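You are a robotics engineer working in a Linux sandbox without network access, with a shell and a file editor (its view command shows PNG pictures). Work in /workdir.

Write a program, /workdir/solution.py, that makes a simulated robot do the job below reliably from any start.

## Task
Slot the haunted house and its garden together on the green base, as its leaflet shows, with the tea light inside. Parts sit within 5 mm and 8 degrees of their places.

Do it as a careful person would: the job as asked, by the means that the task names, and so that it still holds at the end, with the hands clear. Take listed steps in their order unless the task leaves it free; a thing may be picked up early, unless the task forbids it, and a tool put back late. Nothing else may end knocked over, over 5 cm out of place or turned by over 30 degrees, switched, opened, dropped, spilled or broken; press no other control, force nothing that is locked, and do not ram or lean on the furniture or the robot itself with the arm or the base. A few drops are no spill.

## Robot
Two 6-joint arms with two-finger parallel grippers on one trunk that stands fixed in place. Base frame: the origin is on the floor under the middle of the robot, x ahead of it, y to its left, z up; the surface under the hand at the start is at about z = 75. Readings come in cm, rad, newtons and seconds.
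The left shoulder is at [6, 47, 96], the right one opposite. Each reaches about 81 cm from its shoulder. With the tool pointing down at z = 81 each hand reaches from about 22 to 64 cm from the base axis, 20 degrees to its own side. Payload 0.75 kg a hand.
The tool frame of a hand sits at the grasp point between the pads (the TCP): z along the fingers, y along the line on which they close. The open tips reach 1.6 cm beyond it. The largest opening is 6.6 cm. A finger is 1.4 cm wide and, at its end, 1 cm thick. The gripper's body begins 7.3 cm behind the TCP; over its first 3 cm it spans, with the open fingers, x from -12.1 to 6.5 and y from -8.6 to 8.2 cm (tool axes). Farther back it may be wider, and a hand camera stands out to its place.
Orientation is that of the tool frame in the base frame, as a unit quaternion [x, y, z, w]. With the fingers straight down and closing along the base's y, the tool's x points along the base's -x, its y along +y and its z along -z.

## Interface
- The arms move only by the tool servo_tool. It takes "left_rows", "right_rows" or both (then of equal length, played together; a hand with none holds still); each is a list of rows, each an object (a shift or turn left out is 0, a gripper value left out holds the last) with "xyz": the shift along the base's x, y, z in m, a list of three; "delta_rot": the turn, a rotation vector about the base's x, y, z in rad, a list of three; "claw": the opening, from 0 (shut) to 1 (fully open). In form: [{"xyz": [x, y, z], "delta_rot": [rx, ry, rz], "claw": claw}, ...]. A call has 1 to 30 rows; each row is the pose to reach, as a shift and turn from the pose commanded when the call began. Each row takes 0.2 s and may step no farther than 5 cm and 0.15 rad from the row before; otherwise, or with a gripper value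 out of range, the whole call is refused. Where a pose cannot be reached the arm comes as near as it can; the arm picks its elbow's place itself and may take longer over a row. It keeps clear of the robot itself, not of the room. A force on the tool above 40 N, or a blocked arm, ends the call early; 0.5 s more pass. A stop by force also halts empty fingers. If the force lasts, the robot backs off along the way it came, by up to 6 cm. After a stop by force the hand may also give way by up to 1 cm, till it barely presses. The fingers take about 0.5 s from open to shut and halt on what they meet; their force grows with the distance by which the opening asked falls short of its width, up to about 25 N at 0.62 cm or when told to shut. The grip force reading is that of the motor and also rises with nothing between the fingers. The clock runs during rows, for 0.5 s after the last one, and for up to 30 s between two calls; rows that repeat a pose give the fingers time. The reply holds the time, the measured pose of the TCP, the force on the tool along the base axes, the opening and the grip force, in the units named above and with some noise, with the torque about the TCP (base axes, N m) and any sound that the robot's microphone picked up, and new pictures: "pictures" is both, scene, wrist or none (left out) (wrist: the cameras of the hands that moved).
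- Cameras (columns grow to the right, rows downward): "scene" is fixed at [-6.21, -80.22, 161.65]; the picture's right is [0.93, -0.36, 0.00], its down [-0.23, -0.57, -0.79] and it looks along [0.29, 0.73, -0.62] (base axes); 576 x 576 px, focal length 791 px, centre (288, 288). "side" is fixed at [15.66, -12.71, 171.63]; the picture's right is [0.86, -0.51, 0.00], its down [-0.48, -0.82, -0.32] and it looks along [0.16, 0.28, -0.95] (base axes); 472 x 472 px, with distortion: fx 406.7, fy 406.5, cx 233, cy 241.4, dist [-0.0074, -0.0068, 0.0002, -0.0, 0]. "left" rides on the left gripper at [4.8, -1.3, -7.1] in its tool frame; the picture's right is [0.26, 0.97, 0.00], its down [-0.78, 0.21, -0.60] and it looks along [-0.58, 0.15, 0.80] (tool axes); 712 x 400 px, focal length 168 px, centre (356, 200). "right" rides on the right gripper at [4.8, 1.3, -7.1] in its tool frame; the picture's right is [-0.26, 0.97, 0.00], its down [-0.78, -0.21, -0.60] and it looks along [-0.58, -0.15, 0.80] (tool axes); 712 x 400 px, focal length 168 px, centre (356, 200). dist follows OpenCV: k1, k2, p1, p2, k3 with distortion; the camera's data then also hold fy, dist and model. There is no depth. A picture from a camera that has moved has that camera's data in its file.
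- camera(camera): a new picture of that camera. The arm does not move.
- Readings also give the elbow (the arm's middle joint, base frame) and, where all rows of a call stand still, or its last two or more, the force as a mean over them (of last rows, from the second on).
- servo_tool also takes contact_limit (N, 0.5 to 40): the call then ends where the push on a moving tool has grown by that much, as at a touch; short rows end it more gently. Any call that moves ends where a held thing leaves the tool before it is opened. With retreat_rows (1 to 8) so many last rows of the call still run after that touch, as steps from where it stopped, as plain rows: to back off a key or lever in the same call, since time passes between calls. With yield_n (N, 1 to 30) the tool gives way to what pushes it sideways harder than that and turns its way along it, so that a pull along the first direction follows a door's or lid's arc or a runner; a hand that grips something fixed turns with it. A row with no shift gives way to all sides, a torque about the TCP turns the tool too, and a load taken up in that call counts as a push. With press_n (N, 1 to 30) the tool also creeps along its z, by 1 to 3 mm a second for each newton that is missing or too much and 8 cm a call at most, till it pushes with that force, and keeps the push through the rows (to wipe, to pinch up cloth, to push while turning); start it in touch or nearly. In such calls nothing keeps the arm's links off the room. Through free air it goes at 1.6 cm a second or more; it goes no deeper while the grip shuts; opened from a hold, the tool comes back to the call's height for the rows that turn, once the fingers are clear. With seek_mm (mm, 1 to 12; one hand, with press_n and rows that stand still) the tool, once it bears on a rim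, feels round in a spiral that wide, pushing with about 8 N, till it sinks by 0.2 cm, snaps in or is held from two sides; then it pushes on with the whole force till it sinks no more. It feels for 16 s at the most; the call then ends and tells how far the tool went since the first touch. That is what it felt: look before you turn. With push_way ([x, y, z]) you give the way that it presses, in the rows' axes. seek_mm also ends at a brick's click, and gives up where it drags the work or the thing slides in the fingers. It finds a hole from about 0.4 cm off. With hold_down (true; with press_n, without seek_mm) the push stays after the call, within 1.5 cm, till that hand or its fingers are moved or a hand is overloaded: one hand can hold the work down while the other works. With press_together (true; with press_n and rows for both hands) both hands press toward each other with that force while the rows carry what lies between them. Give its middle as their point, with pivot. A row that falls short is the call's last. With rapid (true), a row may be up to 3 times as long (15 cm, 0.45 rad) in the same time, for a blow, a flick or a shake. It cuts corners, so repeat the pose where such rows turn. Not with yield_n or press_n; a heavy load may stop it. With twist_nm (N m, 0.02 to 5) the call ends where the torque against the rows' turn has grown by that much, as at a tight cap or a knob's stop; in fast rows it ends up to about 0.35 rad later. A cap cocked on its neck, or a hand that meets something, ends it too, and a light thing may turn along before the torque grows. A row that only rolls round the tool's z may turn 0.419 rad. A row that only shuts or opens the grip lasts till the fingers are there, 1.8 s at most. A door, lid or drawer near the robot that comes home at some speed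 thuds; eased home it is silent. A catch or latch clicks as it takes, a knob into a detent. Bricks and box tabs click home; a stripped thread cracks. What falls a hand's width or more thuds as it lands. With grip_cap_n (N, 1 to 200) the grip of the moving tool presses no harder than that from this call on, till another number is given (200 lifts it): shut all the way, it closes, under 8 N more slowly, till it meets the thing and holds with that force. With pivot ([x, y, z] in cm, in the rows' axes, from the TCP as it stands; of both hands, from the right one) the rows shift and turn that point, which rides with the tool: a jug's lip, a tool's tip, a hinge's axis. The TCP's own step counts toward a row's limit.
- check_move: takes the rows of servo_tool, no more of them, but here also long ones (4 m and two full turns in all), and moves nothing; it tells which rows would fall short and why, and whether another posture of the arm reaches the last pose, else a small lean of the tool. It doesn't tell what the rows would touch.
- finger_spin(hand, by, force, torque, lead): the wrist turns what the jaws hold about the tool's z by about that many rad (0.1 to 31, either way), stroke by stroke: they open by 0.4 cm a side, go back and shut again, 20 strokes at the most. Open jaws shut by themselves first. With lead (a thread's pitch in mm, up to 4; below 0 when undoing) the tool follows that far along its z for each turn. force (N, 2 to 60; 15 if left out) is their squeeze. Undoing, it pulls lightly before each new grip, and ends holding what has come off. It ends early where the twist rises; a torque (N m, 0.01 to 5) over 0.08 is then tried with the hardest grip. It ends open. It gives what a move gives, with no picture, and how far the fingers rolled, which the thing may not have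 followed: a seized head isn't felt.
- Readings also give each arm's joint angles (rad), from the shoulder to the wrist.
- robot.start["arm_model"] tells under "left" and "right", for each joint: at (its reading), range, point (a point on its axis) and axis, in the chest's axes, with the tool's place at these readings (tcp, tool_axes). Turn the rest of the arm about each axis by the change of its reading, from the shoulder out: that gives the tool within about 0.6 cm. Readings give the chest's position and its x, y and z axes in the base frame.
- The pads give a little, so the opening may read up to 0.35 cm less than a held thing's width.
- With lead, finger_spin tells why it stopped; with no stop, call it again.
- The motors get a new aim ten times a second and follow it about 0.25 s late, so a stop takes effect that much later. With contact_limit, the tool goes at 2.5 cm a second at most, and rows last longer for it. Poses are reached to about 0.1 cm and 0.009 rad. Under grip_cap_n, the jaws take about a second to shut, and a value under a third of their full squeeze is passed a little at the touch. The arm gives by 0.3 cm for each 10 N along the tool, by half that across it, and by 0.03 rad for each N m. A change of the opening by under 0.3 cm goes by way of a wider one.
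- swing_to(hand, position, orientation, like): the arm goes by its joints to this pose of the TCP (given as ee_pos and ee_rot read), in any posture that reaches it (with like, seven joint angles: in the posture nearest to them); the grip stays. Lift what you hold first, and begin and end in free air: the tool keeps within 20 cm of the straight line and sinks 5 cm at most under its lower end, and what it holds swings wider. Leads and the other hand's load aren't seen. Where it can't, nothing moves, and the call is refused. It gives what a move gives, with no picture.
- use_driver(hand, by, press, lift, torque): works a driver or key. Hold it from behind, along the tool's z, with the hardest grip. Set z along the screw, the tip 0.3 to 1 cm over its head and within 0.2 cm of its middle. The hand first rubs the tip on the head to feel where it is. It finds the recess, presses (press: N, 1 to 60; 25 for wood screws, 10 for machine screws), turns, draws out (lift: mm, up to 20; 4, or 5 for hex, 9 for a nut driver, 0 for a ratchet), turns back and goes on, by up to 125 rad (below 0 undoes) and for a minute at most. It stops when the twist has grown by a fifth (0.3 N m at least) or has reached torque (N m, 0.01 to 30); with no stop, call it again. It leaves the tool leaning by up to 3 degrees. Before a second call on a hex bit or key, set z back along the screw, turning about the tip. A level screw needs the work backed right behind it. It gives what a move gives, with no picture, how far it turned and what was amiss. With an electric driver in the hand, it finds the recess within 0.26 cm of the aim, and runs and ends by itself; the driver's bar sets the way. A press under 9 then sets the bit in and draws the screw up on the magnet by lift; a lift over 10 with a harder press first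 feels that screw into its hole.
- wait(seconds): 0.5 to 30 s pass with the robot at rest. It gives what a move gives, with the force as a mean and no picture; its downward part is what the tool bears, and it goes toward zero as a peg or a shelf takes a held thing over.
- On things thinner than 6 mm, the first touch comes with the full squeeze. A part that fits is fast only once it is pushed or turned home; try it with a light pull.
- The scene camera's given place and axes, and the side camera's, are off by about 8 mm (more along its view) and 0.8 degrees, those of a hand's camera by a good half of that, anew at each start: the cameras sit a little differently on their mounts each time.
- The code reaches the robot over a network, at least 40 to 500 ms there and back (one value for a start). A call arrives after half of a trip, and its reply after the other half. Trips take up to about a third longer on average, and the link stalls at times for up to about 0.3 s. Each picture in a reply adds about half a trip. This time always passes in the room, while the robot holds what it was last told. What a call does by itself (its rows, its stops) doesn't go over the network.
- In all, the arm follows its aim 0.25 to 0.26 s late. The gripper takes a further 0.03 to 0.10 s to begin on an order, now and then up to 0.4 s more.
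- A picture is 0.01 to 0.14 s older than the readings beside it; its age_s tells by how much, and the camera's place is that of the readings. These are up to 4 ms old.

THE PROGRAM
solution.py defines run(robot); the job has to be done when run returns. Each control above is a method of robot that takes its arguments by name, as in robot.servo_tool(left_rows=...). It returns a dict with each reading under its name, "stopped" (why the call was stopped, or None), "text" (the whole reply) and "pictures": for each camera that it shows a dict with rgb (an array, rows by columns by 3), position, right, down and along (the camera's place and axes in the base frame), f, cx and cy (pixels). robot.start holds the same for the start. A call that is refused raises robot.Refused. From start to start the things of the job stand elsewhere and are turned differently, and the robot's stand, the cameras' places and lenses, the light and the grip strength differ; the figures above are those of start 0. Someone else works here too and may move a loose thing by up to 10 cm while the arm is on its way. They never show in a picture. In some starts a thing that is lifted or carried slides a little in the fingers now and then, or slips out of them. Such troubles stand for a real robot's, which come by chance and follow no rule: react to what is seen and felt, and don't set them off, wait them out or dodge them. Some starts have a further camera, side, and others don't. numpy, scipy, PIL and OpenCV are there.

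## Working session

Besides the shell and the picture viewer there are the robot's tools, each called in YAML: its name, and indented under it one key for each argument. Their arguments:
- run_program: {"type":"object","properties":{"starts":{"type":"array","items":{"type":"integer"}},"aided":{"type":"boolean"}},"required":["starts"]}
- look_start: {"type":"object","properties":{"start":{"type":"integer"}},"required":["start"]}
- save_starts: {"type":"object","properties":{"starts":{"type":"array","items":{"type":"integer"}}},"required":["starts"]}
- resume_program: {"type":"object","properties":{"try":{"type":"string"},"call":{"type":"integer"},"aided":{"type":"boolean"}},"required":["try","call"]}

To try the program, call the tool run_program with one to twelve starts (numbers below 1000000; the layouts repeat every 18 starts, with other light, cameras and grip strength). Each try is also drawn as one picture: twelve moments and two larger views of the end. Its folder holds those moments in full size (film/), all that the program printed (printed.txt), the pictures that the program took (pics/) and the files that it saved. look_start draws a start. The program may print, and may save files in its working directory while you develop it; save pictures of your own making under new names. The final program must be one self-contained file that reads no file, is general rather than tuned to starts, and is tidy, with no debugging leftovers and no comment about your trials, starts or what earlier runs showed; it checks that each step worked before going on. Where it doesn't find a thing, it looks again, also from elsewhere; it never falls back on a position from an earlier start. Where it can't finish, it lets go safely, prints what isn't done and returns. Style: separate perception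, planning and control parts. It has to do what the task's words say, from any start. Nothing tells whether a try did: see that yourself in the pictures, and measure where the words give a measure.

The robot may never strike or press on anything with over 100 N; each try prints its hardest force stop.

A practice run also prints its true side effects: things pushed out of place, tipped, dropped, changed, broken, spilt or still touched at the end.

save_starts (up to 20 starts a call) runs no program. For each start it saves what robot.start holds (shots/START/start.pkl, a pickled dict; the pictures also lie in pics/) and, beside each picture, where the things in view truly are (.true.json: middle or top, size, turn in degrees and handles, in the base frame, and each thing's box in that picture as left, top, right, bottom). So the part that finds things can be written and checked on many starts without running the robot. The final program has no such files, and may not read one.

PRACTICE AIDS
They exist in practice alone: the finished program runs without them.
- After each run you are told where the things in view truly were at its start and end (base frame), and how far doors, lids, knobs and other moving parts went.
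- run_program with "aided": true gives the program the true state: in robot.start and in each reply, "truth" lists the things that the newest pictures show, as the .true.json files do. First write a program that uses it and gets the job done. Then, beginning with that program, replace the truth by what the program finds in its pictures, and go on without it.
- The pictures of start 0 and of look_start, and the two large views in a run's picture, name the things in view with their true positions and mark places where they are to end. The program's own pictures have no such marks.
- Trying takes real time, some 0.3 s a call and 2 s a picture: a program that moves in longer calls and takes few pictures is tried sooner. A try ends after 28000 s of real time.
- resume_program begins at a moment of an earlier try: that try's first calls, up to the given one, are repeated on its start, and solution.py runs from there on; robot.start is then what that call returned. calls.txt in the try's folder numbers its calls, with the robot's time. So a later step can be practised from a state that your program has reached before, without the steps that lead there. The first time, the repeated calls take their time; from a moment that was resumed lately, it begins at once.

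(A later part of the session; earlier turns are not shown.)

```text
[695 1430s] take second fence left lean 0 pinch [0.  2.2 1.7] at [26.19 34.7  76.57] tilt 0 -> base True
[697 1436s]    look l: base (70, 0.75) F (97, 0.8)  in base [-6.68 23.41  0.08] [ 0.12 -0.15  3.41] 
[698 1438s]     settle 1 calls -> 0.6 [0.17 0.15 0.03] [ 0.14  0.29 -0.28]
[699 1439s]     line True asked [ 0.15  0.16 -1.93] got [ 0.18  0.34 -1.82] force [1.1, 1.8, 1.4] gap 1.9
[699 1439s]     settle 0 calls -> 1.0 [-0.19 -0.04  0.11] [ 0.25 -0.4   0.35]
[700 1440s]   grip -> 0.00 gap 0.21 force 33.4
[703 1444s]    look l: base (0, 0.0) F (41, 0.75)  in base [-6.61 23.22  3.78] [0.26 0.12 2.43] tip [0.01 2.48 1.89] lean 1 True 
[703 1444s] put second fence left base True [-7.4  7.8  0. ]
[706 1451s]    look r: base (251, 0.79) F (85, 0.82) | l: base (250, 0.84) F (44, 0.78)  in base [-7.39  8.    5.61] [-0.49  0.45  0.93] tip [0.01 2.42 1.73] lean 1 True 
[708 1455s]     settle 2 calls -> 0.6 [0.02 0.04 0.08] [0.32 0.47 0.1 ]
[709 1456s]    look l: base (302, 0.85) F (45, 0.79)  in base [-7.26  7.49  1.43] [-0.26 -1.34 -0.23] tip [0.   2.42 1.74] lean 0 True 
[711 1458s]     settle 2 calls -> 1.0 [ 0.13 -0.05  0.17] [-0.76  0.54  0.12]
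[712 1459s]     dip True asked 0.55 got [-0.14  0.08 -0.53] force [0.8, 0.3, 2.8]
[713 1460s]     line True asked [ 0.    0.   -0.85] got [ 0.05  0.06 -0.7 ] force [0.8, 0.5, 5.7] gap 0.21
[714 1462s]    STOP stopped in row 2 (left hand): the force on the tool changed by as much as was asked; the commanded pose now li
[714 1462s]     line False asked [-0.05 -0.06 -0.86] got [ 0.03  0.01 -0.06] force [-0.6, -0.7, 3.6] gap 0.21
[715 1462s]    look r: base (187, 0.85) F (26, 0.84) | l: base (309, 0.85) F (40, 0.77)  in base [-7.45  7.75  0.08] [-0.02 -0.72  0.09] tip [-0.01  2.43  1.75] lean 1 True 
[715 1462s]   sits -> True h 0.08 [0.11 0.72]
[717 1467s]   grip -> 1.10 gap 1.09 force 0.0
[719 1469s]    look r: base (209, 0.85) F (70, 0.83) | l: base (271, 0.82) F (70, 0.76)  in base [-7.4   7.73  0.07] [-0.33 -0.29  0.06] 
[719 1469s] review 
[721 1473s]    look l: base (183, 0.86) 
[721 1473s] park left
[724 1480s]    look r: base (203, 0.85) 
[724 1480s] park right
[728 1492s]    look l: base (313, 0.85) 
[728 1492s] park left
[731 1502s]    look r: base (98, 0.87) 
[731 1502s]   review -> []
[731 1502s] park left
[732 1503s] park right
All parts are in their places.
[733 1508s] cpu 250.04563759799998

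start 27: the program ran to its end; ended at 1239 s after 688 calls; force stops 0; side effects: house spire on the floor; picture: runs/014_start27/film.png
truly, at the start (base frame, cm): slotted lawn base middle [37.6, 12.9, 75.7], turned -95.0 degrees; rear house wall middle [52.5, 34.5, 81.2], turned -90.0 degrees; door house wall middle [48.3, 34.5, 81.2], turned -90.0 degrees; short house wall middle [44.1, 34.5, 78.8], turned -90.0 degrees; short house wall middle [39.9, 34.5, 78.8], turned -90.0 degrees; plywood bat middle [40.8, -17.8, 77.2], turned -90.0 degrees; forked tree middle [49.2, -9.8, 80.9], turned -90.0 degrees; tall tree middle [49.2, -18.4, 80.9], turned -90.0 degrees; plywood moon middle [53.4, -14.0, 81.5], turned -90.0 degrees; plywood ghost middle [45.0, -18.0, 78.8], turned -90.0 degrees; plywood gravestone middle [40.8, -9.8, 77.9], turned -90.0 degrees; picket fence middle [35.7, 34.5, 77.4], turned -90.0 degrees; picket fence middle [31.5, 34.5, 77.4], turned -90.0 degrees; garden gate middle [45.0, -9.8, 78.3], turned -90.0 degrees; wooden pumpkin middle [36.5, -23.7, 76.8], turned -167.0 degrees; wooden pumpkin middle [30.9, -10.6, 76.8], turned -56.0 degrees
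truly, at the end (base frame, cm): slotted lawn base middle [38.3, 12.8, 75.7], turned -95.0 degrees; rear house wall middle [44.4, 12.2, 81.2], turned -95.0 degrees; door house wall middle [38.1, 12.8, 81.2], turned -95.0 degrees; short house wall middle [40.9, 8.5, 79.8], turned -5.0 degrees; short house wall middle [41.6, 16.5, 79.8], turned -5.0 degrees; plywood bat middle [41.2, 12.5, 89.0], turned -97.0 degrees; forked tree middle [43.5, 22.3, 80.9], turned 85.0 degrees; tall tree middle [37.2, 6.2, 2.4], turned 172.0 degrees; plywood moon middle [43.7, 1.9, 81.5], turned -96.0 degrees; plywood ghost middle [38.3, 2.4, 78.8], turned -96.0 degrees; plywood gravestone middle [36.4, 23.0, 77.9], turned -95.0 degrees; picket fence middle [30.2, 5.7, 77.4], turned -95.0 degrees; picket fence middle [31.6, 21.2, 77.4], turned 85.0 degrees; garden gate middle [30.9, 13.5, 78.3], turned -95.0 degrees; wooden pumpkin middle [33.9, 7.9, 77.5], turned 111.0 degrees; wooden pumpkin middle [34.8, 17.3, 77.5], turned -28.0 degrees
e left lean 9 pinch [0.  0.  1.2] at [31.57 34.73 76.47] tilt 0 -> base True
[653 1174s]    look l: base (41, 0.77) F (83, 0.84)  in base [-8.81 21.06  0.05] [-0.01 -0.16  5.46] [('l', 'roof', (38, 0.33))]
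[654 1176s]     settle 1 calls -> 0.4 [ 0.   -0.04  0.11] [ 0.14  0.08 -0.09]
[655 1178s]     line True asked [-0.03  0.02 -2.51] got [-0.09 -0.05 -2.55] force [1.0, 0.9, 2.0] gap 1.89
[655 1178s]     settle 0 calls -> 0.5 [ 0.08  0.06 -0.03] [-0.04  0.19 -0.21]
[656 1179s]   grip -> 0.00 gap 0.18 force 32.5
[659 1183s]    look l: base (0, 0.0) F (105, 0.74)  in base [-8.83 20.92  3.92] [-0.34 -0.02  5.19] tip [-0.   -0.03  1.08] lean 9 True 
[659 1183s] put second fence left base True [-7.4  7.8  0. ]
[663 1192s]    look r: base (29, 0.85) F (80, 0.87) | l: base (207, 0.87) F (107, 0.81)  in base [-7.26  8.32  4.42] [  -2.65    1.24 -179.69] tip [-0.01 -0.05  1.12] lean 9 True 
[663 1192s]     settle 0 calls -> 0.5 [ 0.1   0.16 -0.  ] [ 0.79  1.69 -0.28]
[665 1195s]     settle 2 calls -> 0.5 [-0.06 -0.01  0.05] [-0.26 -0.04 -0.04]
[666 1195s]    look l: base (201, 0.87) F (104, 0.83)  in base [-7.28  7.71  1.48] [   0.91   -0.35 -179.84] tip [-0.   -0.03  1.03] lean 9 True 
[668 1198s]     settle 2 calls -> 0.7 [-0.02  0.01  0.08] [ 0.15 -0.23 -0.71]
[669 1198s]     dip True asked 0.63 got [-0.17  0.18 -0.47] force [1.2, 0.0, 2.5]
[670 1200s]     line True asked [ 0.    0.   -0.85] got [-0.01  0.03 -0.9 ] force [0.7, 0.4, 3.0] gap 0.18
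[671 1201s]    STOP stopped in row 3 (left hand): the force on the tool changed by as much as was asked; the commanded pose now li
[671 1201s]     line False asked [ 0.01 -0.03 -0.85] got [ 0.03 -0.07 -0.01] force [-0.6, 0.9, 2.2] gap 0.18
[672 1202s]    look r: base (17, 0.88) F (52, 0.85) | l: base (220, 0.86) F (84, 0.83)  in base [-7.38  7.8   0.04] [   0.83   -0.89 -179.71] tip [-0.   -0.06  1.05] lean 8 True 
[672 1202s]   sits -> True h 0.04 [0.05 0.83]
[674 1206s]   grip -> 1.10 gap 1.07 force 0.1
[676 1208s]    look r: base (18, 0.81) F (75, 0.87) | l: base (224, 0.88) F (85, 0.85)  in base [-7.42  7.8   0.03] [  -0.76   -0.74 -179.83] 
[676 1208s] review 
[678 1212s]    look l: base (174, 0.88) 
[680 1215s]    look r: base (273, 0.87) 
[680 1215s] park right
[683 1226s]    look l: base (337, 0.87) [('l', 'tall tree', (103, 0.19))]
[683 1226s] park left
[686 1234s]    look r: base (94, 0.84) 
[686 1234s]   review -> []
[686 1234s] park left
[687 1235s] park right
Not done: tall tree
[688 1239s] cpu 176.390101335

start 28: the program ran to its end; ended at 1536 s after 801 calls; force stops 0; side effects: none; picture: runs/014_start28/film.png
truly, at the start (base frame, cm): slotted lawn base middle [32.2, 11.8, 75.7], turned -95.0 degrees; rear house wall middle [47.5, 34.5, 81.2], turned -90.0 degrees; door house wall middle [43.3, 34.5, 81.2], turned -90.0 degrees; short house wall middle [39.1, 34.5, 78.8], turned -90.0 degrees; short house wall middle [34.9, 34.5, 78.8], turned -90.0 degrees; plywood bat middle [35.8, -17.8, 77.2], turned -90.0 degrees; forked tree middle [44.2, -9.8, 80.9], turned -90.0 degrees; tall tree middle [44.2, -18.4, 80.9], turned -90.0 degrees; plywood moon middle [48.4, -14.0, 81.5], turned -90.0 degrees; plywood ghost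 middle [40.0, -18.0, 78.8], turned -90.0 degrees; plywood gravestone middle [35.8, -9.8, 77.9], turned -90.0 degrees; picket fence middle [30.7, 34.5, 77.4], turned -90.0 degrees; picket fence middle [26.5, 34.5, 77.4], turned -90.0 degrees; garden gate middle [40.0, -9.8, 78.3], turned -90.0 degrees; wooden pumpkin middle [28.1, -25.5, 76.3], turned 158.0 degrees; wooden pumpkin middle [24.9, -16.0, 76.8], turned 86.0 degrees
truly, at the end (base frame, cm): slotted lawn base middle [32.1, 11.7, 75.7], turned -94.0 degrees; rear house wall middle [38.3, 11.2, 81.2], turned -94.0 degrees; door house wall middle [32.0, 11.8, 81.2], turned -94.0 degrees; short house wall middle [34.9, 7.5, 79.8], turned 175.0 degrees; short house wall middle [35.4, 15.4, 79.8], turned 175.0 degrees; plywood bat middle [35.2, 11.5, 89.0], turned -95.0 degrees; forked tree middle [37.2, 21.4, 80.9], turned -95.0 degrees; tall tree middle [37.2, 21.4, 81.9], turned -4.0 degrees; plywood moon middle [37.8, 0.9, 81.5], turned -94.0 degrees; plywood ghost middle [32.4, 1.4, 78.8], turned -94.0 degrees; plywood gravestone middle [30.1, 21.9, 77.9], turned -95.0 degrees; picket fence middle [24.2, 4.5, 77.4], turned -94.0 degrees; picket fence middle [25.4, 20.1, 77.4], turned -95.0 degrees; garden gate middle [24.8, 12.3, 78.3], turned -95.0 degrees; wooden pumpkin middle [27.9, 6.8, 77.5], turned -105.0 degrees; wooden pumpkin middle [28.6, 16.2, 77.5], turned 92.0 degrees
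17
[742 1388s]    STOP stopped in row 3 (left hand): the force on the tool changed by as much as was asked; the commanded pose now li
[742 1388s]     line False asked [ 0.02 -0.06 -0.85] got [ 0.07 -0.1   0.  ] force [-0.2, -1.3, 3.8] gap 0.17
[743 1389s]    look r: base (14, 0.9) F (0, 0.0) | l: base (352, 0.84) F (48, 0.8)  in base [-7.49  7.85 -0.06] [ 0.78 -0.26 -0.62] tip [-0.02  2.31  1.73] lean 2 True 
[743 1389s]   sits -> True h -0.06 [0.12 1.03]
[745 1392s]   grip -> 1.10 gap 1.07 force 0.0
[747 1394s]    look r: base (14, 0.88) F (0, 0.0) | l: base (123, 0.8) F (61, 0.83)  in base [-7.42  7.83  0.03] [ 0.22 -0.14 -0.26] 
[747 1394s] review 
[749 1398s]    look l: base (193, 0.87) 
[749 1398s] park left
[752 1405s]    look r: base (261, 0.87) 
[754 1409s]    look l: base (119, 0.86) 
[756 1415s]    look r: base (125, 0.87) 
[756 1415s]   review -> ['rear wall']
rear wall: it does not show in its place
[756 1415s] ===== rear wall {'unsure': True}
[756 1415s] search ('rear wall', array([37.94, 10.84, 81.18]))
[758 1421s]    look l: base (120, 0.85) 
[760 1425s]    look l: base (83, 0.89) 
[760 1425s]    find rear wall 2 False  1.6s
[762 1429s]    look l: base (34, 0.92) 
[764 1433s]    look l: base (242, 0.84) 
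[764 1433s]    find rear wall 2 False  1.4s
[764 1433s] park right
[767 1444s]    look l: base (176, 0.8) 
[769 1450s]    look l: base (300, 0.85) 
[769 1450s]    find rear wall 2 False  1.4s
[771 1456s]    look r: base (179, 0.91) 
[773 1460s]    look r: base (240, 0.86) 
[773 1460s]    find rear wall 2 False  1.6s
[775 1465s]    look l: base (232, 0.85) 
[777 1470s]    look l: base (171, 0.84) 
[777 1470s]    find rear wall 2 False  1.9s
[779 1475s]    look l: base (189, 0.82) 
[781 1479s]    look l: base (139, 0.8) 
[781 1479s]    find rear wall 2 False  1.6s
[783 1485s]    look r: base (157, 0.88) 
[785 1489s]    look r: base (111, 0.85) 
[785 1489s]    find rear wall 2 False  1.7s
[787 1494s]    look r: base (43, 0.87) 
[789 1498s]    look r: base (81, 0.87) 
[789 1498s]    find rear wall 2 False  1.9s
[791 1503s]    look r: base (127, 0.87) 
[793 1507s]    look r: base (214, 0.89) 
[793 1507s]    find rear wall 2 False  2.2s
[793 1507s] search ('rear wall',)
[795 1514s]    look l: base (193, 0.88) 
[797 1519s]    look l: base (242, 0.85) 
[797 1519s]    find rear wall 2 True base [37.97 10.86 76.54] [ 0.07 -0.61 -4.93] tilt 1 1.9s
[797 1519s] park left
[799 1528s] park right
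All parts are in their places.
[801 1536s] cpu 269.852931244

start 30: the program ran to its end; ended at 1121 s after 609 calls; force stops 0; side effects: none; picture: runs/014_start30/film.png
truly, at the start (base frame, cm): slotted lawn base middle [37.1, 15.4, 75.7], turned -89.0 degrees; rear house wall middle [52.5, 39.5, 81.2], turned -90.0 degrees; door house wall middle [48.3, 39.5, 81.2], turned -90.0 degrees; short house wall middle [44.1, 39.5, 78.8], turned -90.0 degrees; short house wall middle [39.9, 39.5, 78.8], turned -90.0 degrees; plywood bat middle [40.8, -12.8, 77.2], turned -90.0 degrees; forked tree middle [49.2, -4.8, 80.9], turned -90.0 degrees; tall tree middle [49.2, -13.4, 80.9], turned -90.0 degrees; plywood moon middle [53.4, -9.0, 81.5], turned -90.0 degrees; plywood ghost middle [45.0, -13.0, 78.8], turned -90.0 degrees; plywood gravestone middle [40.8, -4.8, 77.9], turned -90.0 degrees; picket fence middle [35.7, 39.5, 77.4], turned -90.0 degrees; picket fence middle [31.5, 39.5, 77.4], turned -90.0 degrees; garden gate middle [45.0, -4.8, 78.3], turned -90.0 degrees; wooden pumpkin middle [29.0, -3.6, 76.8], turned 111.0 degrees; wooden pumpkin middle [29.1, -13.7, 76.8], turned 129.0 degrees
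truly, at the end (base frame, cm): slotted lawn base middle [36.8, 16.0, 75.7], turned -89.0 degrees; rear house wall middle [43.0, 16.0, 81.2], turned -89.0 degrees; door house wall middle [36.6, 15.9, 81.2], turned -89.0 degrees; short house wall middle [39.9, 12.0, 79.8], turned 1.0 degrees; short house wall middle [39.8, 20.0, 79.8], turned 1.0 degrees; plywood bat middle [39.9, 16.0, 89.0], turned -89.0 degrees; forked tree middle [40.9, 26.0, 80.9], turned -89.0 degrees; tall tree middle [41.0, 26.0, 81.9], turned 1.0 degrees; plywood moon middle [43.8, 5.8, 81.5], turned -89.0 degrees; plywood ghost middle [38.0, 5.7, 78.8], turned -89.0 degrees; plywood gravestone middle [33.8, 25.9, 77.9], turned -89.0 degrees; picket fence middle [29.6, 8.0, 77.4], turned -89.0 degrees; picket fence middle [29.2, 23.6, 77.4], turned -89.0 degrees; garden gate middle [29.4, 15.9, 78.3], turned -89.0 degrees; wooden pumpkin middle [32.8, 20.1, 77.5], turned 105.0 degrees; wooden pumpkin middle [33.1, 10.7, 77.5], turned -161.0 degrees
 (165, 0.83) F (93, 0.82)  in base [-7.43 -7.76  0.03] [0.44 0.52 0.06] 
[574 1048s] ===== second fence 
[574 1048s] take second fence left lean 0 pinch [0.  0.  1.2] at [31.94 39.52 76.46] tilt 0 -> base True
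[576 1055s]    look l: base (16, 0.86) F (117, 0.87)  in base [-4.77 23.8   0.05] [ 0.05 -0.3  -1.27] 
[577 1057s]     settle 1 calls -> 0.5 [-0.09 -0.12  0.15] [ 0.04  0.05 -0.27]
[578 1059s]     line True asked [-0.12 -0.09 -2.55] got [-0.16 -0.01 -2.53] force [0.8, 0.5, 1.7] gap 1.88
[578 1059s]     settle 0 calls -> 0.4 [-0.09  0.04  0.03] [ 0.06 -0.04  0.38]
[579 1060s]   grip -> 0.00 gap 0.19 force 24.9
[582 1064s]    look l: base (0, 0.0) F (102, 0.77)  in base [-4.68 23.7   3.93] [ 0.16  0.04 -1.1 ] tip [0.   0.18 1.19] lean 1 True 
[582 1064s] put second fence left base True [-7.4  7.8  0. ]
[585 1070s]    look r: base (133, 0.75) F (62, 0.84) | l: base (179, 0.88) F (111, 0.75)  in base [-7.47  7.89  6.41] [0.74 0.61 0.01] tip [-0.    0.18  1.22] lean 1 True 
[587 1074s]     settle 2 calls -> 0.9 [ 0.14 -0.13  0.17] [0.04 0.24 0.15]
[588 1076s]    look l: base (191, 0.86) F (124, 0.82)  in base [-7.33  7.74  1.35] [-0.42 -0.97  0.1 ] tip [-0.    0.16  1.19] lean 1 True 
[588 1076s]     settle 0 calls -> 0.8 [ 0.12 -0.15  0.15] [-0.2   0.38 -0.1 ]
[589 1077s]     dip True asked 0.55 got [-0.15  0.28 -0.5 ] force [0.4, -0.2, 3.9]
[590 1079s]     line True asked [ 0.    0.   -0.85] got [-0.01 -0.1  -0.79] force [1.8, -0.4, 3.4] gap 0.18
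[591 1080s]    STOP stopped in row 2 (left hand): the force on the tool changed by as much as was asked; the commanded pose now li
[591 1080s]     line False asked [ 0.01  0.1  -0.85] got [-0.01 -0.03 -0.1 ] force [0.5, -1.0, 0.5] gap 0.18
[592 1082s]    look r: base (164, 0.8) F (66, 0.84) | l: base (180, 0.84) F (104, 0.8)  in base [-7.47  7.88  0.06] [-0.05 -0.36 -0.1 ] tip [-0.    0.16  1.09] lean 1 True 
[592 1082s]   sits -> True h 0.06 [0.13 0.38]
[594 1085s]   grip -> 1.10 gap 1.08 force 0.0
[596 1088s]    look r: base (160, 0.85) F (87, 0.83) | l: base (147, 0.89) F (81, 0.8)  in base [-7.44  7.86  0.04] [-0.27  0.75  0.12] 
[596 1088s] review 
[598 1092s]    look l: base (184, 0.86) 
[598 1092s] park left
[601 1098s]    look r: base (244, 0.86) 
[601 1098s] park right
[604 1107s]    look l: base (224, 0.82) 
[604 1107s] park left
[607 1116s]    look r: base (118, 0.85) 
[607 1116s]   review -> []
[607 1116s] park left
[608 1117s] park right
All parts are in their places.
[609 1121s] cpu 148.152694814

start 31: the program ran to its end; ended at 1725 s after 806 calls; force stops 0; side effects: none; picture: runs/014_start31/film.png
truly, at the start (base frame, cm): slotted lawn base middle [31.8, 18.9, 75.7], turned -88.0 degrees; rear house wall middle [47.5, 39.5, 81.2], turned -90.0 degrees; door house wall middle [43.3, 39.5, 81.2], turned -90.0 degrees; short house wall middle [39.1, 39.5, 78.8], turned -90.0 degrees; short house wall middle [34.9, 39.5, 78.8], turned -90.0 degrees; plywood bat middle [35.8, -12.8, 77.2], turned -90.0 degrees; forked tree middle [44.2, -4.8, 80.9], turned -90.0 degrees; tall tree middle [44.2, -13.4, 80.9], turned -90.0 degrees; plywood moon middle [48.4, -9.0, 81.5], turned -90.0 degrees; plywood ghost middle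 [40.0, -13.0, 78.8], turned -90.0 degrees; plywood gravestone middle [35.8, -4.8, 77.9], turned -90.0 degrees; picket fence middle [30.7, 39.5, 77.4], turned -90.0 degrees; picket fence middle [26.5, 39.5, 77.4], turned -90.0 degrees; garden gate middle [40.0, -4.8, 78.3], turned -90.0 degrees; wooden pumpkin middle [27.1, -1.8, 76.8], turned 121.0 degrees; wooden pumpkin middle [26.5, -13.3, 76.8], turned -136.0 degrees
truly, at the end (base frame, cm): slotted lawn base middle [31.9, 18.9, 75.7], turned -88.0 degrees; rear house wall middle [38.1, 19.1, 81.2], turned -88.0 degrees; door house wall middle [31.7, 18.9, 81.2], turned -88.0 degrees; short house wall middle [35.0, 15.0, 79.8], turned 2.0 degrees; short house wall middle [34.8, 23.0, 79.8], turned -179.0 degrees; plywood bat middle [35.0, 19.0, 89.0], turned -88.0 degrees; forked tree middle [35.8, 29.1, 80.9], turned -88.0 degrees; tall tree middle [35.8, 29.1, 81.9], turned 2.0 degrees; plywood moon middle [38.9, 8.8, 81.5], turned -88.0 degrees; plywood ghost middle [33.2, 8.7, 78.8], turned -88.0 degrees; plywood gravestone middle [28.7, 28.8, 77.9], turned -88.0 degrees; picket fence middle [24.7, 10.9, 77.4], turned -88.0 degrees; picket fence middle [24.2, 26.5, 77.4], turned -88.0 degrees; garden gate middle [24.5, 18.6, 78.3], turned -88.0 degrees; wooden pumpkin middle [26.9, 7.6, 77.8], turned -63.0 degrees; wooden pumpkin middle [28.2, 13.6, 77.5], turned 68.0 degrees
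calls -> 0.6 [-0.01 -0.04  0.08] [0.29 0.13 0.11]
[769 1640s]   grip -> 0.00 gap 0.16 force 32.9
[772 1644s]    look l: base (0, 0.0) F (42, 0.78)  in base [-4.73 20.53  3.83] [ 0.18 -0.46 -3.76] tip [0.   2.28 1.77] lean 1 True 
[772 1644s] put second fence left base True [-7.4  7.8  0. ]
[776 1656s]    look r: base (215, 0.86) F (64, 0.86) | l: base (232, 0.8) F (38, 0.74)  in base [-7.33  8.18  5.68] [-0.05  0.16  1.13] tip [-0.01  2.27  1.78] lean 1 True 
[779 1661s]     settle 3 calls -> 0.7 [ 0.07 -0.07  0.05] [ 0.11 -0.1   0.22]
[780 1662s]    look l: base (284, 0.83) F (45, 0.83)  in base [-7.32  7.65  1.43] [ 0.19 -0.72 -0.25] tip [-0.01  2.28  1.76] lean 1 True 
[781 1664s]     settle 1 calls -> 0.7 [ 0.03 -0.14  0.15] [-1.11  0.27 -0.41]
[782 1665s]     dip True asked 0.58 got [-0.27  0.22 -0.48] force [0.7, 1.4, 4.8]
[783 1666s]     line True asked [ 0.    0.   -0.85] got [ 0.09 -0.04 -0.89] force [-0.4, 0.1, 7.0] gap 0.16
[784 1668s]    STOP stopped in row 3 (left hand): the force on the tool changed by as much as was asked; the commanded pose now li
[784 1668s]     line False asked [-0.09  0.04 -0.84] got [-0.01  0.01 -0.05] force [-0.8, 0.7, -0.4] gap 0.16
[785 1670s]    look r: base (196, 0.88) F (59, 0.86) | l: base (290, 0.84) F (41, 0.79)  in base [-7.44  7.88  0.01] [ 0.66 -0.13  0.21] tip [-0.01  2.25  1.66] lean 0 True [('r', 'leaflet', (56, 0.25))]
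[785 1670s]   sits -> True h 0.01 [0.08 0.7 ]
[787 1674s]   grip -> 1.10 gap 1.12 force 0.1
[789 1677s]    look r: base (159, 0.88) F (80, 0.87) | l: base (250, 0.81) F (63, 0.8)  in base [-7.42  7.85  0.04] [-0.19  0.26  0.22] [('r', 'leaflet', (55, 0.27)), ('l', 'bat', (41, 0.1))]
[789 1677s] review 
[791 1681s]    look l: base (203, 0.86) [('l', 'forked tree', (113, 0.31))]
[791 1681s] park left
[794 1688s]    look r: base (233, 0.84) 
[794 1688s] park right
[797 1700s]    look l: base (136, 0.85) [('l', 'forked tree', (39, 0.24))]
[797 1700s] park left
[800 1709s]    look r: base (166, 0.9) 
[800 1709s]   review -> ['forked tree']
forked tree: it does not show in its place
[800 1709s] ===== forked tree {'unsure': True}
[800 1709s] search ('forked tree', array([35.9 , 29.22, 80.85]))
[802 1713s]    look l: base (127, 0.84) [('l', 'forked tree', (60, 0.25))]
[804 1717s]    look l: base (300, 0.83) 
[804 1717s]    find forked tree 2 True base [35.67 29.21 76.52] [0.02 0.06 2.45] tilt 0 1.6s
[804 1717s] park left
[805 1721s] park right
Not done: first pumpkin
[806 1725s] cpu 243.536559931

start 32: the program ran to its end; ended at 1375 s after 834 calls; force stops 1, the hardest at 40 N; side effects: none; picture: runs/014_start32/film.png
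truly, at the start (base frame, cm): slotted lawn base middle [41.3, 11.5, 75.7], turned -91.0 degrees; rear house wall middle [57.5, 34.5, 81.2], turned -90.0 degrees; door house wall middle [53.3, 34.5, 81.2], turned -90.0 degrees; short house wall middle [49.1, 34.5, 78.8], turned -90.0 degrees; short house wall middle [44.9, 34.5, 78.8], turned -90.0 degrees; plywood bat middle [45.8, -17.8, 77.2], turned -90.0 degrees; forked tree middle [54.2, -9.8, 80.9], turned -90.0 degrees; tall tree middle [54.2, -18.4, 80.9], turned -90.0 degrees; plywood moon middle [58.4, -14.0, 81.5], turned -90.0 degrees; plywood ghost middle [50.0, -18.0, 78.8], turned -90.0 degrees; plywood gravestone middle [45.8, -9.8, 77.9], turned -90.0 degrees; picket fence middle [40.7, 34.5, 77.4], turned -90.0 degrees; picket fence middle [36.5, 34.5, 77.4], turned -90.0 degrees; garden gate middle [50.0, -9.8, 78.3], turned -90.0 degrees; wooden pumpkin middle [53.3, -24.8, 76.8], turned -154.0 degrees; wooden pumpkin middle [33.6, -14.9, 76.8], turned 108.0 degrees
truly, at the end (base frame, cm): slotted lawn base middle [41.6, 11.7, 75.7], turned -91.0 degrees; rear house wall middle [47.8, 11.5, 81.2], turned -91.0 degrees; door house wall middle [41.4, 11.7, 81.2], turned -91.0 degrees; short house wall middle [44.5, 7.7, 79.8], turned -1.0 degrees; short house wall middle [44.7, 15.6, 79.8], turned -1.0 degrees; plywood bat middle [44.8, 11.6, 89.0], turned -88.0 degrees; forked tree middle [50.8, 21.5, 76.6], turned 89.0 degrees; tall tree middle [46.3, 21.5, 82.2], turned -1.0 degrees; plywood moon middle [47.8, 1.3, 81.5], turned -91.0 degrees; plywood ghost middle [42.4, 1.4, 78.8], turned -91.0 degrees; plywood gravestone middle [39.0, 21.8, 77.9], turned 89.0 degrees; picket fence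 middle [34.0, 4.1, 77.4], turned -91.0 degrees; picket fence middle [34.3, 19.7, 77.4], turned -91.0 degrees; garden gate middle [34.2, 11.9, 78.3], turned -91.0 degrees; wooden pumpkin middle [37.6, 6.6, 77.5], turned -62.0 degrees; wooden pumpkin middle [37.8, 16.0, 77.5], turned -169.0 degrees
311s]    look l: base (127, 0.85) [('l', 'forked tree', (82, 0.15))]
[804 1316s]    look l: base (99, 0.82) 
[804 1316s]    find forked tree 2 True None [46.28 22.08 75.23] [ 0.51 82.35 -1.98] tilt 82 1.5s
forked tree: no grip was found for it
[804 1316s] search ('forked tree', array([50.64, 21.96, 75.82]))
[806 1320s]    look l: base (260, 0.81) [('l', 'leaflet', (87, 0.27))]
[808 1324s]    look l: base (266, 0.79) 
[808 1324s]    find forked tree 2 True None [46.02 21.83 76.54] [ 0.77 88.53  0.25] tilt 89 1.6s
forked tree: no grip was found for it
[808 1324s] search ('forked tree', array([50.41, 21.81, 76.66]))
[810 1327s]    look l: base (241, 0.88) 
[812 1330s]    look l: base (234, 0.87) 
[812 1330s]    find forked tree 2 True None [46.12 21.8  76.55] [ 1.24 88.61  0.28] tilt 89 1.6s
forked tree: no grip was found for it
[812 1330s] search ('forked tree', array([50.52, 21.75, 76.66]))
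[814 1334s]    look l: base (234, 0.85) 
[816 1337s]    look l: base (253, 0.87) [('l', 'second side wall', (39, 0.34))]
[816 1337s]    find forked tree 2 True None [46.03 21.84 76.57] [ 2.34 88.99  1.27] tilt 89 1.6s
forked tree: no grip was found for it
[816 1337s] search ('forked tree', array([50.43, 21.78, 76.65]))
[818 1340s]    look l: base (239, 0.88) [('l', 'second side wall', (37, 0.28))]
[820 1344s]    look l: base (232, 0.86) 
[820 1344s]    find forked tree 2 True None [46.09 21.8  76.51] [ 1.16 89.12  0.25] tilt 89 1.6s
forked tree: no grip was found for it
[820 1344s] search ('forked tree', array([50.49, 21.76, 76.58]))
[822 1347s]    look l: base (238, 0.85) 
[824 1350s]    look l: base (244, 0.87) [('l', 'second side wall', (43, 0.32))]
[824 1350s]    find forked tree 2 True None [46.12 21.86 76.66] [ 1.44 88.75  0.41] tilt 89 1.7s
forked tree: no grip was found for it
[824 1350s] search ('forked tree', array([50.52, 21.81, 76.76]))
[826 1354s]    look l: base (241, 0.88) 
[828 1357s]    look l: base (239, 0.87) 
[828 1357s]    find forked tree 2 True None [46.13 21.84 76.62] [ 1.48 89.35  0.02] tilt 89 2.2s
forked tree: no grip was found for it
[828 1357s] search ('forked tree', array([50.53, 21.77, 76.67]))
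[830 1361s]    look l: base (237, 0.86) 
[832 1364s]    look l: base (244, 0.86) [('l', 'second side wall', (40, 0.29))]
[832 1364s]    find forked tree 2 True None [46.03 21.83 76.56] [ 1.96 88.75  1.03] tilt 89 1.7s
forked tree: no grip was found for it
[832 1364s] park left
[833 1371s] park right
Not done: forked tree
[834 1375s] cpu 182.35040202

start 33: the program ran to its end; ended at 1493 s after 740 calls; force stops 0; side effects: none; picture: runs/014_start33/film.png
truly, at the start (base frame, cm): slotted lawn base middle [31.5, 13.3, 75.7], turned -90.0 degrees; rear house wall middle [47.5, 34.5, 81.2], turned -90.0 degrees; door house wall middle [43.3, 34.5, 81.2], turned -90.0 degrees; short house wall middle [39.1, 34.5, 78.8], turned -90.0 degrees; short house wall middle [34.9, 34.5, 78.8], turned -90.0 degrees; plywood bat middle [35.8, -17.8, 77.2], turned -90.0 degrees; forked tree middle [44.2, -9.8, 80.9], turned -90.0 degrees; tall tree middle [44.2, -18.4, 80.9], turned -90.0 degrees; plywood moon middle [48.4, -14.0, 81.5], turned -90.0 degrees; plywood ghost middle [40.0, -18.0, 78.8], turned -90.0 degrees; plywood gravestone middle [35.8, -9.8, 77.9], turned -90.0 degrees; picket fence middle [30.7, 34.5, 77.4], turned -90.0 degrees; picket fence middle [26.5, 34.5, 77.4], turned -90.0 degrees; garden gate middle [40.0, -9.8, 78.3], turned -90.0 degrees; wooden pumpkin middle [48.2, -25.9, 76.8], turned 152.0 degrees; wooden pumpkin middle [39.8, -25.9, 76.8], turned 125.0 degrees
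truly, at the end (base frame, cm): slotted lawn base middle [31.5, 13.6, 75.7], turned -90.0 degrees; rear house wall middle [37.7, 13.6, 81.2], turned -90.0 degrees; door house wall middle [31.3, 13.7, 81.2], turned -90.0 degrees; short house wall middle [34.5, 9.7, 79.8], turned 0.0 degrees; short house wall middle [34.5, 17.7, 79.8], turned 0.0 degrees; plywood bat middle [34.4, 13.7, 89.0], turned -90.0 degrees; forked tree middle [35.7, 23.7, 80.9], turned -90.0 degrees; tall tree middle [35.7, 23.7, 81.9], turned 0.0 degrees; plywood moon middle [37.9, 3.3, 81.5], turned -90.0 degrees; plywood ghost middle [32.5, 3.4, 78.8], turned -90.0 degrees; plywood gravestone middle [28.7, 23.7, 77.9], turned -91.0 degrees; picket fence middle [24.1, 5.9, 77.4], turned -90.0 degrees; picket fence middle [24.1, 21.5, 77.4], turned -90.0 degrees; garden gate middle [24.1, 13.7, 78.3], turned -90.0 degrees; wooden pumpkin middle [27.6, 8.4, 77.5], turned -156.0 degrees; wooden pumpkin middle [27.6, 17.9, 77.5], turned -134.0 degrees
0.8)  in base [-7.39 -7.73  0.07] [ 0.77 -0.16  0.1 ] 
[699 1400s] ===== second fence 
[699 1400s] take second fence left lean 0 pinch [0.  2.2 1.7] at [26.27 34.74 76.55] tilt 0 -> base True
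[701 1406s]    look l: base (9, 0.78) F (83, 0.88)  in base [-5.1  20.86  0.07] [ 0.12 -0.18  0.18] 
[702 1408s]     settle 1 calls -> 0.1 [ 0.03  0.02 -0.01] [ 0.13  0.31 -0.4 ]
[703 1410s]     line True asked [ 0.02  0.02 -1.89] got [ 0.07 -0.01 -1.91] force [1.1, -0.3, 2.8] gap 1.9
[703 1410s]     settle 0 calls -> 0.4 [ 0.04 -0.05 -0.01] [0.11 0.23 0.02]
[704 1411s]   grip -> 0.00 gap 0.17 force 32.7
[707 1415s]    look l: base (0, 0.0) F (61, 0.8)  in base [-5.17 20.84  3.68] [ 1.29  0.23 -1.4 ] tip [-0.01  2.27  1.8 ] lean 1 True 
[707 1415s] put second fence left base True [-7.4  7.8 -0. ]
[711 1428s]    look r: base (13, 0.87) F (70, 0.82) | l: base (220, 0.83) F (60, 0.81)  in base [-7.32  7.99  5.83] [-0.71  0.17  0.24] tip [0.   2.24 1.63] lean 0 True 
[714 1434s]     settle 3 calls -> 1.0 [0.13 0.01 0.17] [0.28 0.32 0.2 ]
[715 1436s]    look l: base (165, 0.71) F (66, 0.8)  in base [-7.37  7.44  1.01] [-0.59 -0.94 -0.51] tip [-0.    2.23  1.66] lean 1 True 
[718 1440s]     settle 3 calls -> 0.9 [ 0.14 -0.19  0.19] [-0.44  0.04 -0.32]
[719 1441s]     dip True asked 0.53 got [-0.19  0.21 -0.43] force [-0.1, -0.1, 4.2]
[720 1442s]     line True asked [ 0.    0.   -0.85] got [ 0.09 -0.09 -0.87] force [1.5, -1.6, 3.0] gap 0.17
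[721 1444s]    STOP stopped in row 3 (left hand): the force on the tool changed by as much as was asked; the commanded pose now li
[721 1444s]     line False asked [-0.09  0.09 -0.85] got [-0.02 -0.01 -0.06] force [-0.9, 0.0, 0.8] gap 0.17
[722 1446s]    look r: base (16, 0.87) F (0, 0.0) | l: base (331, 0.83) F (58, 0.8)  in base [-7.48  7.89  0.02] [ 0.82 -0.16 -0.34] tip [-0.    2.22  1.64] lean 1 True 
[722 1446s]   sits -> True h 0.02 [0.11 0.9 ]
[724 1450s]   grip -> 1.10 gap 1.09 force 0.1
[726 1453s]    look r: base (16, 0.85) F (0, 0.0) | l: base (98, 0.87) F (63, 0.85)  in base [-7.42  7.83 -0.03] [0.16 0.14 0.11] 
[726 1453s] review 
[728 1458s]    look l: base (203, 0.87) [('l', 'second side wall', (45, 0.34))]
[728 1458s] park left
[731 1465s]    look r: base (225, 0.86) 
[731 1465s] park right
[735 1477s]    look l: base (112, 0.84) 
[735 1477s] park left
[738 1487s]    look r: base (92, 0.85) 
[738 1487s]   review -> []
[738 1487s] park left
[739 1489s] park right
All parts are in their places.
[740 1493s] cpu 180.97472318

start 35: the program ran to its end; ended at 1399 s after 794 calls; force stops 0; side effects: none; picture: runs/014_start35/film.png
truly, at the start (base frame, cm): slotted lawn base middle [38.4, 11.5, 75.7], turned -90.0 degrees; rear house wall middle [52.5, 34.5, 81.2], turned -90.0 degrees; door house wall middle [48.3, 34.5, 81.2], turned -90.0 degrees; short house wall middle [44.1, 34.5, 78.8], turned -90.0 degrees; short house wall middle [39.9, 34.5, 78.8], turned -90.0 degrees; plywood bat middle [40.8, -17.8, 77.2], turned -90.0 degrees; forked tree middle [49.2, -9.8, 80.9], turned -90.0 degrees; tall tree middle [49.2, -18.4, 80.9], turned -90.0 degrees; plywood moon middle [53.4, -14.0, 81.5], turned -90.0 degrees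; plywood ghost middle [45.0, -18.0, 78.8], turned -90.0 degrees; plywood gravestone middle [40.8, -9.8, 77.9], turned -90.0 degrees; picket fence middle [35.7, 34.5, 77.4], turned -90.0 degrees; picket fence middle [31.5, 34.5, 77.4], turned -90.0 degrees; garden gate middle [45.0, -9.8, 78.3], turned -90.0 degrees; wooden pumpkin middle [57.3, -20.6, 76.8], turned -59.0 degrees; wooden pumpkin middle [29.1, -12.5, 76.8], turned -85.0 degrees
truly, at the end (base frame, cm): slotted lawn base middle [38.7, 11.5, 75.7], turned -90.0 degrees; rear house wall middle [44.9, 11.5, 81.2], turned -90.0 degrees; door house wall middle [38.5, 11.5, 81.2], turned -90.0 degrees; short house wall middle [41.7, 7.5, 79.8], turned 0.0 degrees; short house wall middle [41.7, 15.5, 79.8], turned 180.0 degrees; plywood bat middle [41.7, 11.5, 89.0], turned 90.0 degrees; forked tree middle [37.9, 21.5, 76.6], turned -90.0 degrees; tall tree middle [44.4, 27.4, 76.8], turned -12.0 degrees; plywood moon middle [45.0, 1.2, 81.5], turned -91.0 degrees; plywood ghost middle [39.7, 1.2, 78.8], turned -90.0 degrees; plywood gravestone middle [34.2, 20.5, 76.9], turned -26.0 degrees; picket fence middle [31.3, 3.7, 77.4], turned -90.0 degrees; picket fence middle [31.3, 19.3, 77.4], turned 90.0 degrees; garden gate middle [31.2, 11.4, 78.3], turned -90.0 degrees; wooden pumpkin middle [34.8, 6.3, 77.5], turned -51.0 degrees; wooden pumpkin middle [34.7, 15.7, 77.5], turned 14.0 degrees
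', (55, 0.05)), ('l', 'second side wall', (53, 0.28))]
[764 1312s]    look l: base (196, 0.88) 
[764 1312s]    find gravestone 2 True None [35.08 21.7  76.8 ] [ 84.36  48.87 -91.1 ] tilt 84 1.6s
gravestone: no grip was found for it
[764 1312s] search ('gravestone', array([34.43, 20.46, 76.94]))
[766 1316s]    look l: base (160, 0.87) [('l', 'tall tree', (99, 0.17))]
[768 1322s]    look l: base (489, 0.89) 
[768 1322s]    find gravestone 2 True None [35.04 21.68 76.78] [ 84.22  48.48 -90.7 ] tilt 84 1.3s
gravestone: no grip was found for it
[768 1322s] search ('gravestone', array([34.4 , 20.44, 76.92]))
[770 1328s]    look l: base (172, 0.86) [('l', 'tall tree', (100, 0.17))]
[772 1334s]    look l: base (312, 0.87) 
[772 1334s]    find gravestone 2 True None [35.12 21.67 76.68] [ 83.46  48.67 -91.  ] tilt 84 1.5s
gravestone: no grip was found for it
[772 1334s] search ('gravestone', array([34.48, 20.43, 76.83]))
[774 1340s]    look l: base (201, 0.85) 
[776 1346s]    look l: base (314, 0.87) 
[776 1346s]    find gravestone 2 True None [35.05 21.66 76.73] [ 83.38  48.85 -90.85] tilt 84 1.4s
gravestone: no grip was found for it
[776 1346s] search ('gravestone', array([34.42, 20.41, 76.89]))
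[778 1352s]    look l: base (188, 0.86) 
[780 1356s]    look l: base (224, 0.78) [('l', 'second side wall', (42, 0.28))]
[780 1356s]    find gravestone 2 True None [35.17 21.68 76.85] [ 84.04  48.7  -91.73] tilt 84 1.3s
gravestone: no grip was found for it
[780 1356s] search ('gravestone', array([34.51, 20.45, 77.  ]))
[782 1360s]    look l: base (150, 0.83) 
[784 1366s]    look l: base (491, 0.89) 
[784 1366s]    find gravestone 2 True None [35.1  21.66 76.67] [ 83.74  48.57 -90.5 ] tilt 84 1.4s
gravestone: no grip was found for it
[784 1366s] search ('gravestone', array([34.46, 20.42, 76.82]))
[786 1373s]    look l: base (151, 0.85) [('l', 'tall tree', (104, 0.2))]
[788 1378s]    look l: base (485, 0.88) 
[788 1378s]    find gravestone 2 True None [35.11 21.7  76.69] [ 84.51  48.95 -90.01] tilt 85 1.3s
gravestone: no grip was found for it
[788 1378s] search ('gravestone', array([34.48, 20.46, 76.82]))
[790 1385s]    look l: base (169, 0.87) [('l', 'tall tree', (111, 0.18))]
[792 1390s]    look l: base (483, 0.89) 
[792 1390s]    find gravestone 2 True None [35.1  21.69 76.69] [ 84.19  48.42 -90.19] tilt 84 1.4s
gravestone: no grip was found for it
[792 1390s] park left
[793 1394s] park right
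Not done: forked tree, tall tree, gravestone
[794 1399s] cpu 211.68210351300002

start 37: the program ran to its end; ended at 2029 s after 1147 calls; force stops 0; side effects: none; picture: runs/014_start37/film.png
truly, at the start (base frame, cm): slotted lawn base middle [42.5, 10.5, 75.7], turned -97.0 degrees; rear house wall middle [57.5, 34.5, 81.2], turned -90.0 degrees; door house wall middle [53.3, 34.5, 81.2], turned -90.0 degrees; short house wall middle [49.1, 34.5, 78.8], turned -90.0 degrees; short house wall middle [44.9, 34.5, 78.8], turned -90.0 degrees; plywood bat middle [45.8, -17.8, 77.2], turned -90.0 degrees; forked tree middle [54.2, -9.8, 80.9], turned -90.0 degrees; tall tree middle [54.2, -18.4, 80.9], turned -90.0 degrees; plywood moon middle [58.4, -14.0, 81.5], turned -90.0 degrees; plywood ghost middle [50.0, -18.0, 78.8], turned -90.0 degrees; plywood gravestone middle [45.8, -9.8, 77.9], turned -90.0 degrees; picket fence middle [40.7, 34.5, 77.4], turned -90.0 degrees; picket fence middle [36.5, 34.5, 77.4], turned -90.0 degrees; garden gate middle [50.0, -9.8, 78.3], turned -90.0 degrees; wooden pumpkin middle [31.2, -24.6, 76.3], turned 67.0 degrees; wooden pumpkin middle [54.1, -24.5, 76.8], turned -38.0 degrees
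truly, at the end (base frame, cm): slotted lawn base middle [43.1, 10.8, 75.7], turned -98.0 degrees; rear house wall middle [49.3, 9.9, 81.2], turned -98.0 degrees; door house wall middle [42.9, 10.9, 81.2], turned -98.0 degrees; short house wall middle [45.5, 6.5, 79.8], turned -8.0 degrees; short house wall middle [46.7, 14.4, 79.8], turned -8.0 degrees; plywood bat middle [46.4, 10.4, 89.0], turned -98.0 degrees; forked tree middle [54.3, 19.2, 76.4], turned 81.0 degrees; tall tree middle [41.9, 18.2, 76.6], turned -96.0 degrees; plywood moon middle [47.9, -0.3, 81.5], turned -99.0 degrees; plywood ghost middle [42.6, 0.5, 78.8], turned -99.0 degrees; plywood gravestone middle [41.8, 21.1, 77.9], turned 83.0 degrees; picket fence middle [34.6, 4.2, 77.4], turned -98.0 degrees; picket fence middle [33.6, 20.2, 75.9], turned -98.0 degrees; garden gate middle [35.8, 11.9, 78.3], turned -98.0 degrees; wooden pumpkin middle [36.1, 0.9, 77.8], turned -70.0 degrees; wooden pumpkin middle [38.5, 6.2, 77.5], turned -112.0 degrees
 tree 2 True None [50.05 20.74 77.46] [  7.23 103.05  -6.35] tilt 103 1.8s
forked tree: no grip was found for it
[1120 1970s] search ('forked tree', array([54.29, 20.11, 76.45]))
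[1122 1974s]    look l: base (252, 0.82) [('l', 'tall tree', (51, 0.34))]
[1124 1978s]    look l: base (193, 0.78) [('l', 'tall tree', (46, 0.1)), ('l', 'second fence', (112, 0.16))]
[1124 1978s]    find forked tree 2 True None [50.03 20.75 77.51] [  6.88 102.96  -6.4 ] tilt 103 1.7s
forked tree: no grip was found for it
[1124 1978s] search ('forked tree', array([54.27, 20.13, 76.52]))
[1126 1982s]    look l: base (162, 0.73) [('l', 'tall tree', (45, 0.09)), ('l', 'second fence', (114, 0.21))]
[1128 1986s]    look l: base (252, 0.81) 
[1128 1986s]    find forked tree 2 True None [50.03 20.76 77.52] [  7.46 103.2   -6.29] tilt 103 1.9s
forked tree: no grip was found for it
[1128 1986s] search ('forked tree', array([54.26, 20.13, 76.5 ]))
[1130 1990s]    look l: base (254, 0.82) 
[1132 1994s]    look l: base (202, 0.77) [('l', 'tall tree', (43, 0.1)), ('l', 'second fence', (113, 0.24))]
[1132 1994s]    find forked tree 2 True None [50.01 20.74 77.64] [  7.21 103.16  -6.3 ] tilt 103 2.3s
forked tree: no grip was found for it
[1132 1994s] search ('forked tree', array([54.25, 20.11, 76.63]))
[1134 1999s]    look l: base (159, 0.75) [('l', 'tall tree', (38, 0.12)), ('l', 'second fence', (109, 0.22))]
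[1136 2003s]    look l: base (256, 0.81) [('l', 'tall tree', (52, 0.34))]
[1136 2003s]    find forked tree 2 True None [50.01 20.75 77.51] [  7.76 103.08  -5.96] tilt 103 2.0s
forked tree: no grip was found for it
[1136 2003s] search ('forked tree', array([54.25, 20.12, 76.5 ]))
[1138 2007s]    look l: base (246, 0.82) 
[1140 2012s]    look l: base (196, 0.77) [('l', 'tall tree', (46, 0.11)), ('l', 'second fence', (113, 0.23))]
[1140 2012s]    find forked tree 2 True None [50.05 20.71 77.58] [  7.15 102.94  -6.11] tilt 103 1.8s
forked tree: no grip was found for it
[1140 2012s] search ('forked tree', array([54.29, 20.1 , 76.58]))
[1142 2016s]    look l: base (202, 0.77) [('l', 'tall tree', (44, 0.08)), ('l', 'second fence', (111, 0.21))]
[1144 2020s]    look l: base (252, 0.81) [('l', 'tall tree', (50, 0.34))]
[1144 2020s]    find forked tree 2 True None [50.   20.72 77.46] [  7.46 103.06  -6.21] tilt 103 1.8s
forked tree: no grip was found for it
[1144 2020s] park left
[1146 2028s] park right
Not done: forked tree, tall tree, first pumpkin, second fence
[1147 2029s] cpu 325.78480643899996

start 42: the program ran to its end; ended at 1342 s after 691 calls; force stops 0; side effects: none; picture: runs/014_start42/film.png
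truly, at the start (base frame, cm): slotted lawn base middle [28.4, 16.5, 75.7], turned -90.0 degrees; rear house wall middle [42.5, 39.5, 81.2], turned -90.0 degrees; door house wall middle [38.3, 39.5, 81.2], turned -90.0 degrees; short house wall middle [34.1, 39.5, 78.8], turned -90.0 degrees; short house wall middle [29.9, 39.5, 78.8], turned -90.0 degrees; plywood bat middle [30.8, -12.8, 77.2], turned -90.0 degrees; forked tree middle [39.2, -4.8, 80.9], turned -90.0 degrees; tall tree middle [39.2, -13.4, 80.9], turned -90.0 degrees; plywood moon middle [43.4, -9.0, 81.5], turned -90.0 degrees; plywood ghost middle [35.0, -13.0, 78.8], turned -90.0 degrees; plywood gravestone middle [30.8, -4.8, 77.9], turned -90.0 degrees; picket fence middle [25.7, 39.5, 77.4], turned -90.0 degrees; picket fence middle [21.5, 39.5, 77.4], turned -90.0 degrees; garden gate middle [35.0, -4.8, 78.3], turned -90.0 degrees; wooden pumpkin middle [19.9, -4.2, 76.3], turned 129.0 degrees; wooden pumpkin middle [34.2, -20.6, 76.8], turned 35.0 degrees
truly, at the end (base frame, cm): slotted lawn base middle [28.1, 16.6, 75.7], turned -89.0 degrees; rear house wall middle [34.3, 16.7, 81.2], turned -89.0 degrees; door house wall middle [27.9, 16.6, 81.2], turned -89.0 degrees; short house wall middle [31.2, 12.7, 79.8], turned 0.0 degrees; short house wall middle [31.1, 20.7, 79.8], turned -180.0 degrees; plywood bat middle [31.3, 16.7, 89.0], turned -90.0 degrees; forked tree middle [32.3, 26.6, 80.9], turned -90.0 degrees; tall tree middle [32.3, 26.6, 81.9], turned -179.0 degrees; plywood moon middle [34.6, 6.4, 81.5], turned -89.0 degrees; plywood ghost middle [29.2, 6.3, 78.8], turned -89.0 degrees; plywood gravestone middle [25.2, 26.5, 77.9], turned -90.0 degrees; picket fence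 middle [20.8, 8.7, 77.4], turned -89.0 degrees; picket fence middle [20.6, 24.3, 77.4], turned 91.0 degrees; garden gate middle [25.9, -6.6, 78.7], turned 89.0 degrees; wooden pumpkin middle [19.9, -4.2, 76.3], turned 129.0 degrees; wooden pumpkin middle [24.1, 20.7, 77.5], turned 161.0 degrees
 0 calls -> 0.6 [ 0.01 -0.   -0.09] [ 0.18  0.12 -0.22]
[658 1259s]   grip -> 0.00 gap 0.19 force 21.7
[661 1263s]    look l: base (0, 0.0) F (171, 0.81)  in base [-6.48 23.08  5.87] [-0.05 -0.37 -0.81] tip [-0.01 -2.12  1.59] lean 9 True 
[661 1263s] put second fence left base True [-7.4  7.8  0. ]
[666 1279s]    find second pumpkin 2 False  0.7s
[666 1279s]    look r: base (86, 0.78) F (105, 0.88) | l: base (160, 0.81) F (115, 0.84)  in base [-7.49  8.8   7.52] [  -2.13    1.64 -179.6 ] tip [-0.01 -2.1   1.55] lean 8 True [('r', 'gate', (45, 0.09))]
[666 1279s]     settle 0 calls -> 0.7 [-0.14  0.2   0.01] [ 1.05  1.36 -0.38]
[667 1282s]     settle 1 calls -> 0.8 [ 0.09 -0.06 -0.18] [-0.34  0.04 -0.13]
[668 1284s]    look l: base (124, 0.85) F (182, 0.79)  in base [-7.21  7.61  1.57] [ -0.74   1.42 179.99] tip [-0.01 -2.11  1.57] lean 9 True 
[668 1284s]     settle 0 calls -> 0.8 [-0.04  0.08 -0.03] [-0.04  0.27 -0.  ]
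[669 1285s]    STOP stopped in row 1 (left hand): the force on the tool changed by as much as was asked; the commanded pose now li
[669 1285s]     dip False asked 0.77 got [-0.16  0.26 -0.58] force [0.9, -0.6, -1.3]
[670 1287s]     line True asked [ 0.    0.   -0.85] got [-0.   -0.07 -0.78] force [2.6, -2.9, 3.0] gap 0.19
[671 1288s]    TEXT left hand out of reach, approached as far as the arm can: row 2 (row 2: the arm would meet the robot's body; short by 0.6 cm and 0.0 rad)
[671 1288s]     line True asked [ 0.    0.07 -0.84] got [ 0.02 -0.03 -0.09] force [0.9, 0.4, 10.5] gap 0.19
[672 1289s]    find second pumpkin 2 False  0.7s
[672 1289s]    look r: base (67, 0.75) F (54, 0.45) | l: base (140, 0.86) F (157, 0.8)  in base [-7.43  7.87  0.02] [ -0.39   0.38 179.76] tip [-0.01 -2.12  1.61] lean 8 True [('r', 'gate', (47, 0.09))]
[672 1289s]   sits -> True h 0.02 [0.08 0.42]
[674 1292s]   grip -> 1.10 gap 1.11 force 0.1
[676 1296s]    find second pumpkin 2 False  0.7s
[676 1296s]    look r: base (97, 0.73) F (67, 0.37) | l: base (137, 0.89) F (94, 0.77)  in base [-7.42  7.82  0.01] [   0.84   -0.03 -179.8 ] [('r', 'gate', (48, 0.08))]
[676 1296s] review 
[676 1296s] park right
[680 1309s]    look l: base (269, 0.84) 
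[680 1309s] park left
[683 1317s]    look r: base (125, 0.83) 
[683 1317s] park right
[686 1326s]    look l: base (182, 0.83) 
[686 1326s] park left
[689 1336s]    look r: base (222, 0.86) 
[689 1336s]   review -> []
[689 1336s] park left
[690 1337s] park right
Not done: second pumpkin, gate
[691 1342s] cpu 233.14949354200002
```

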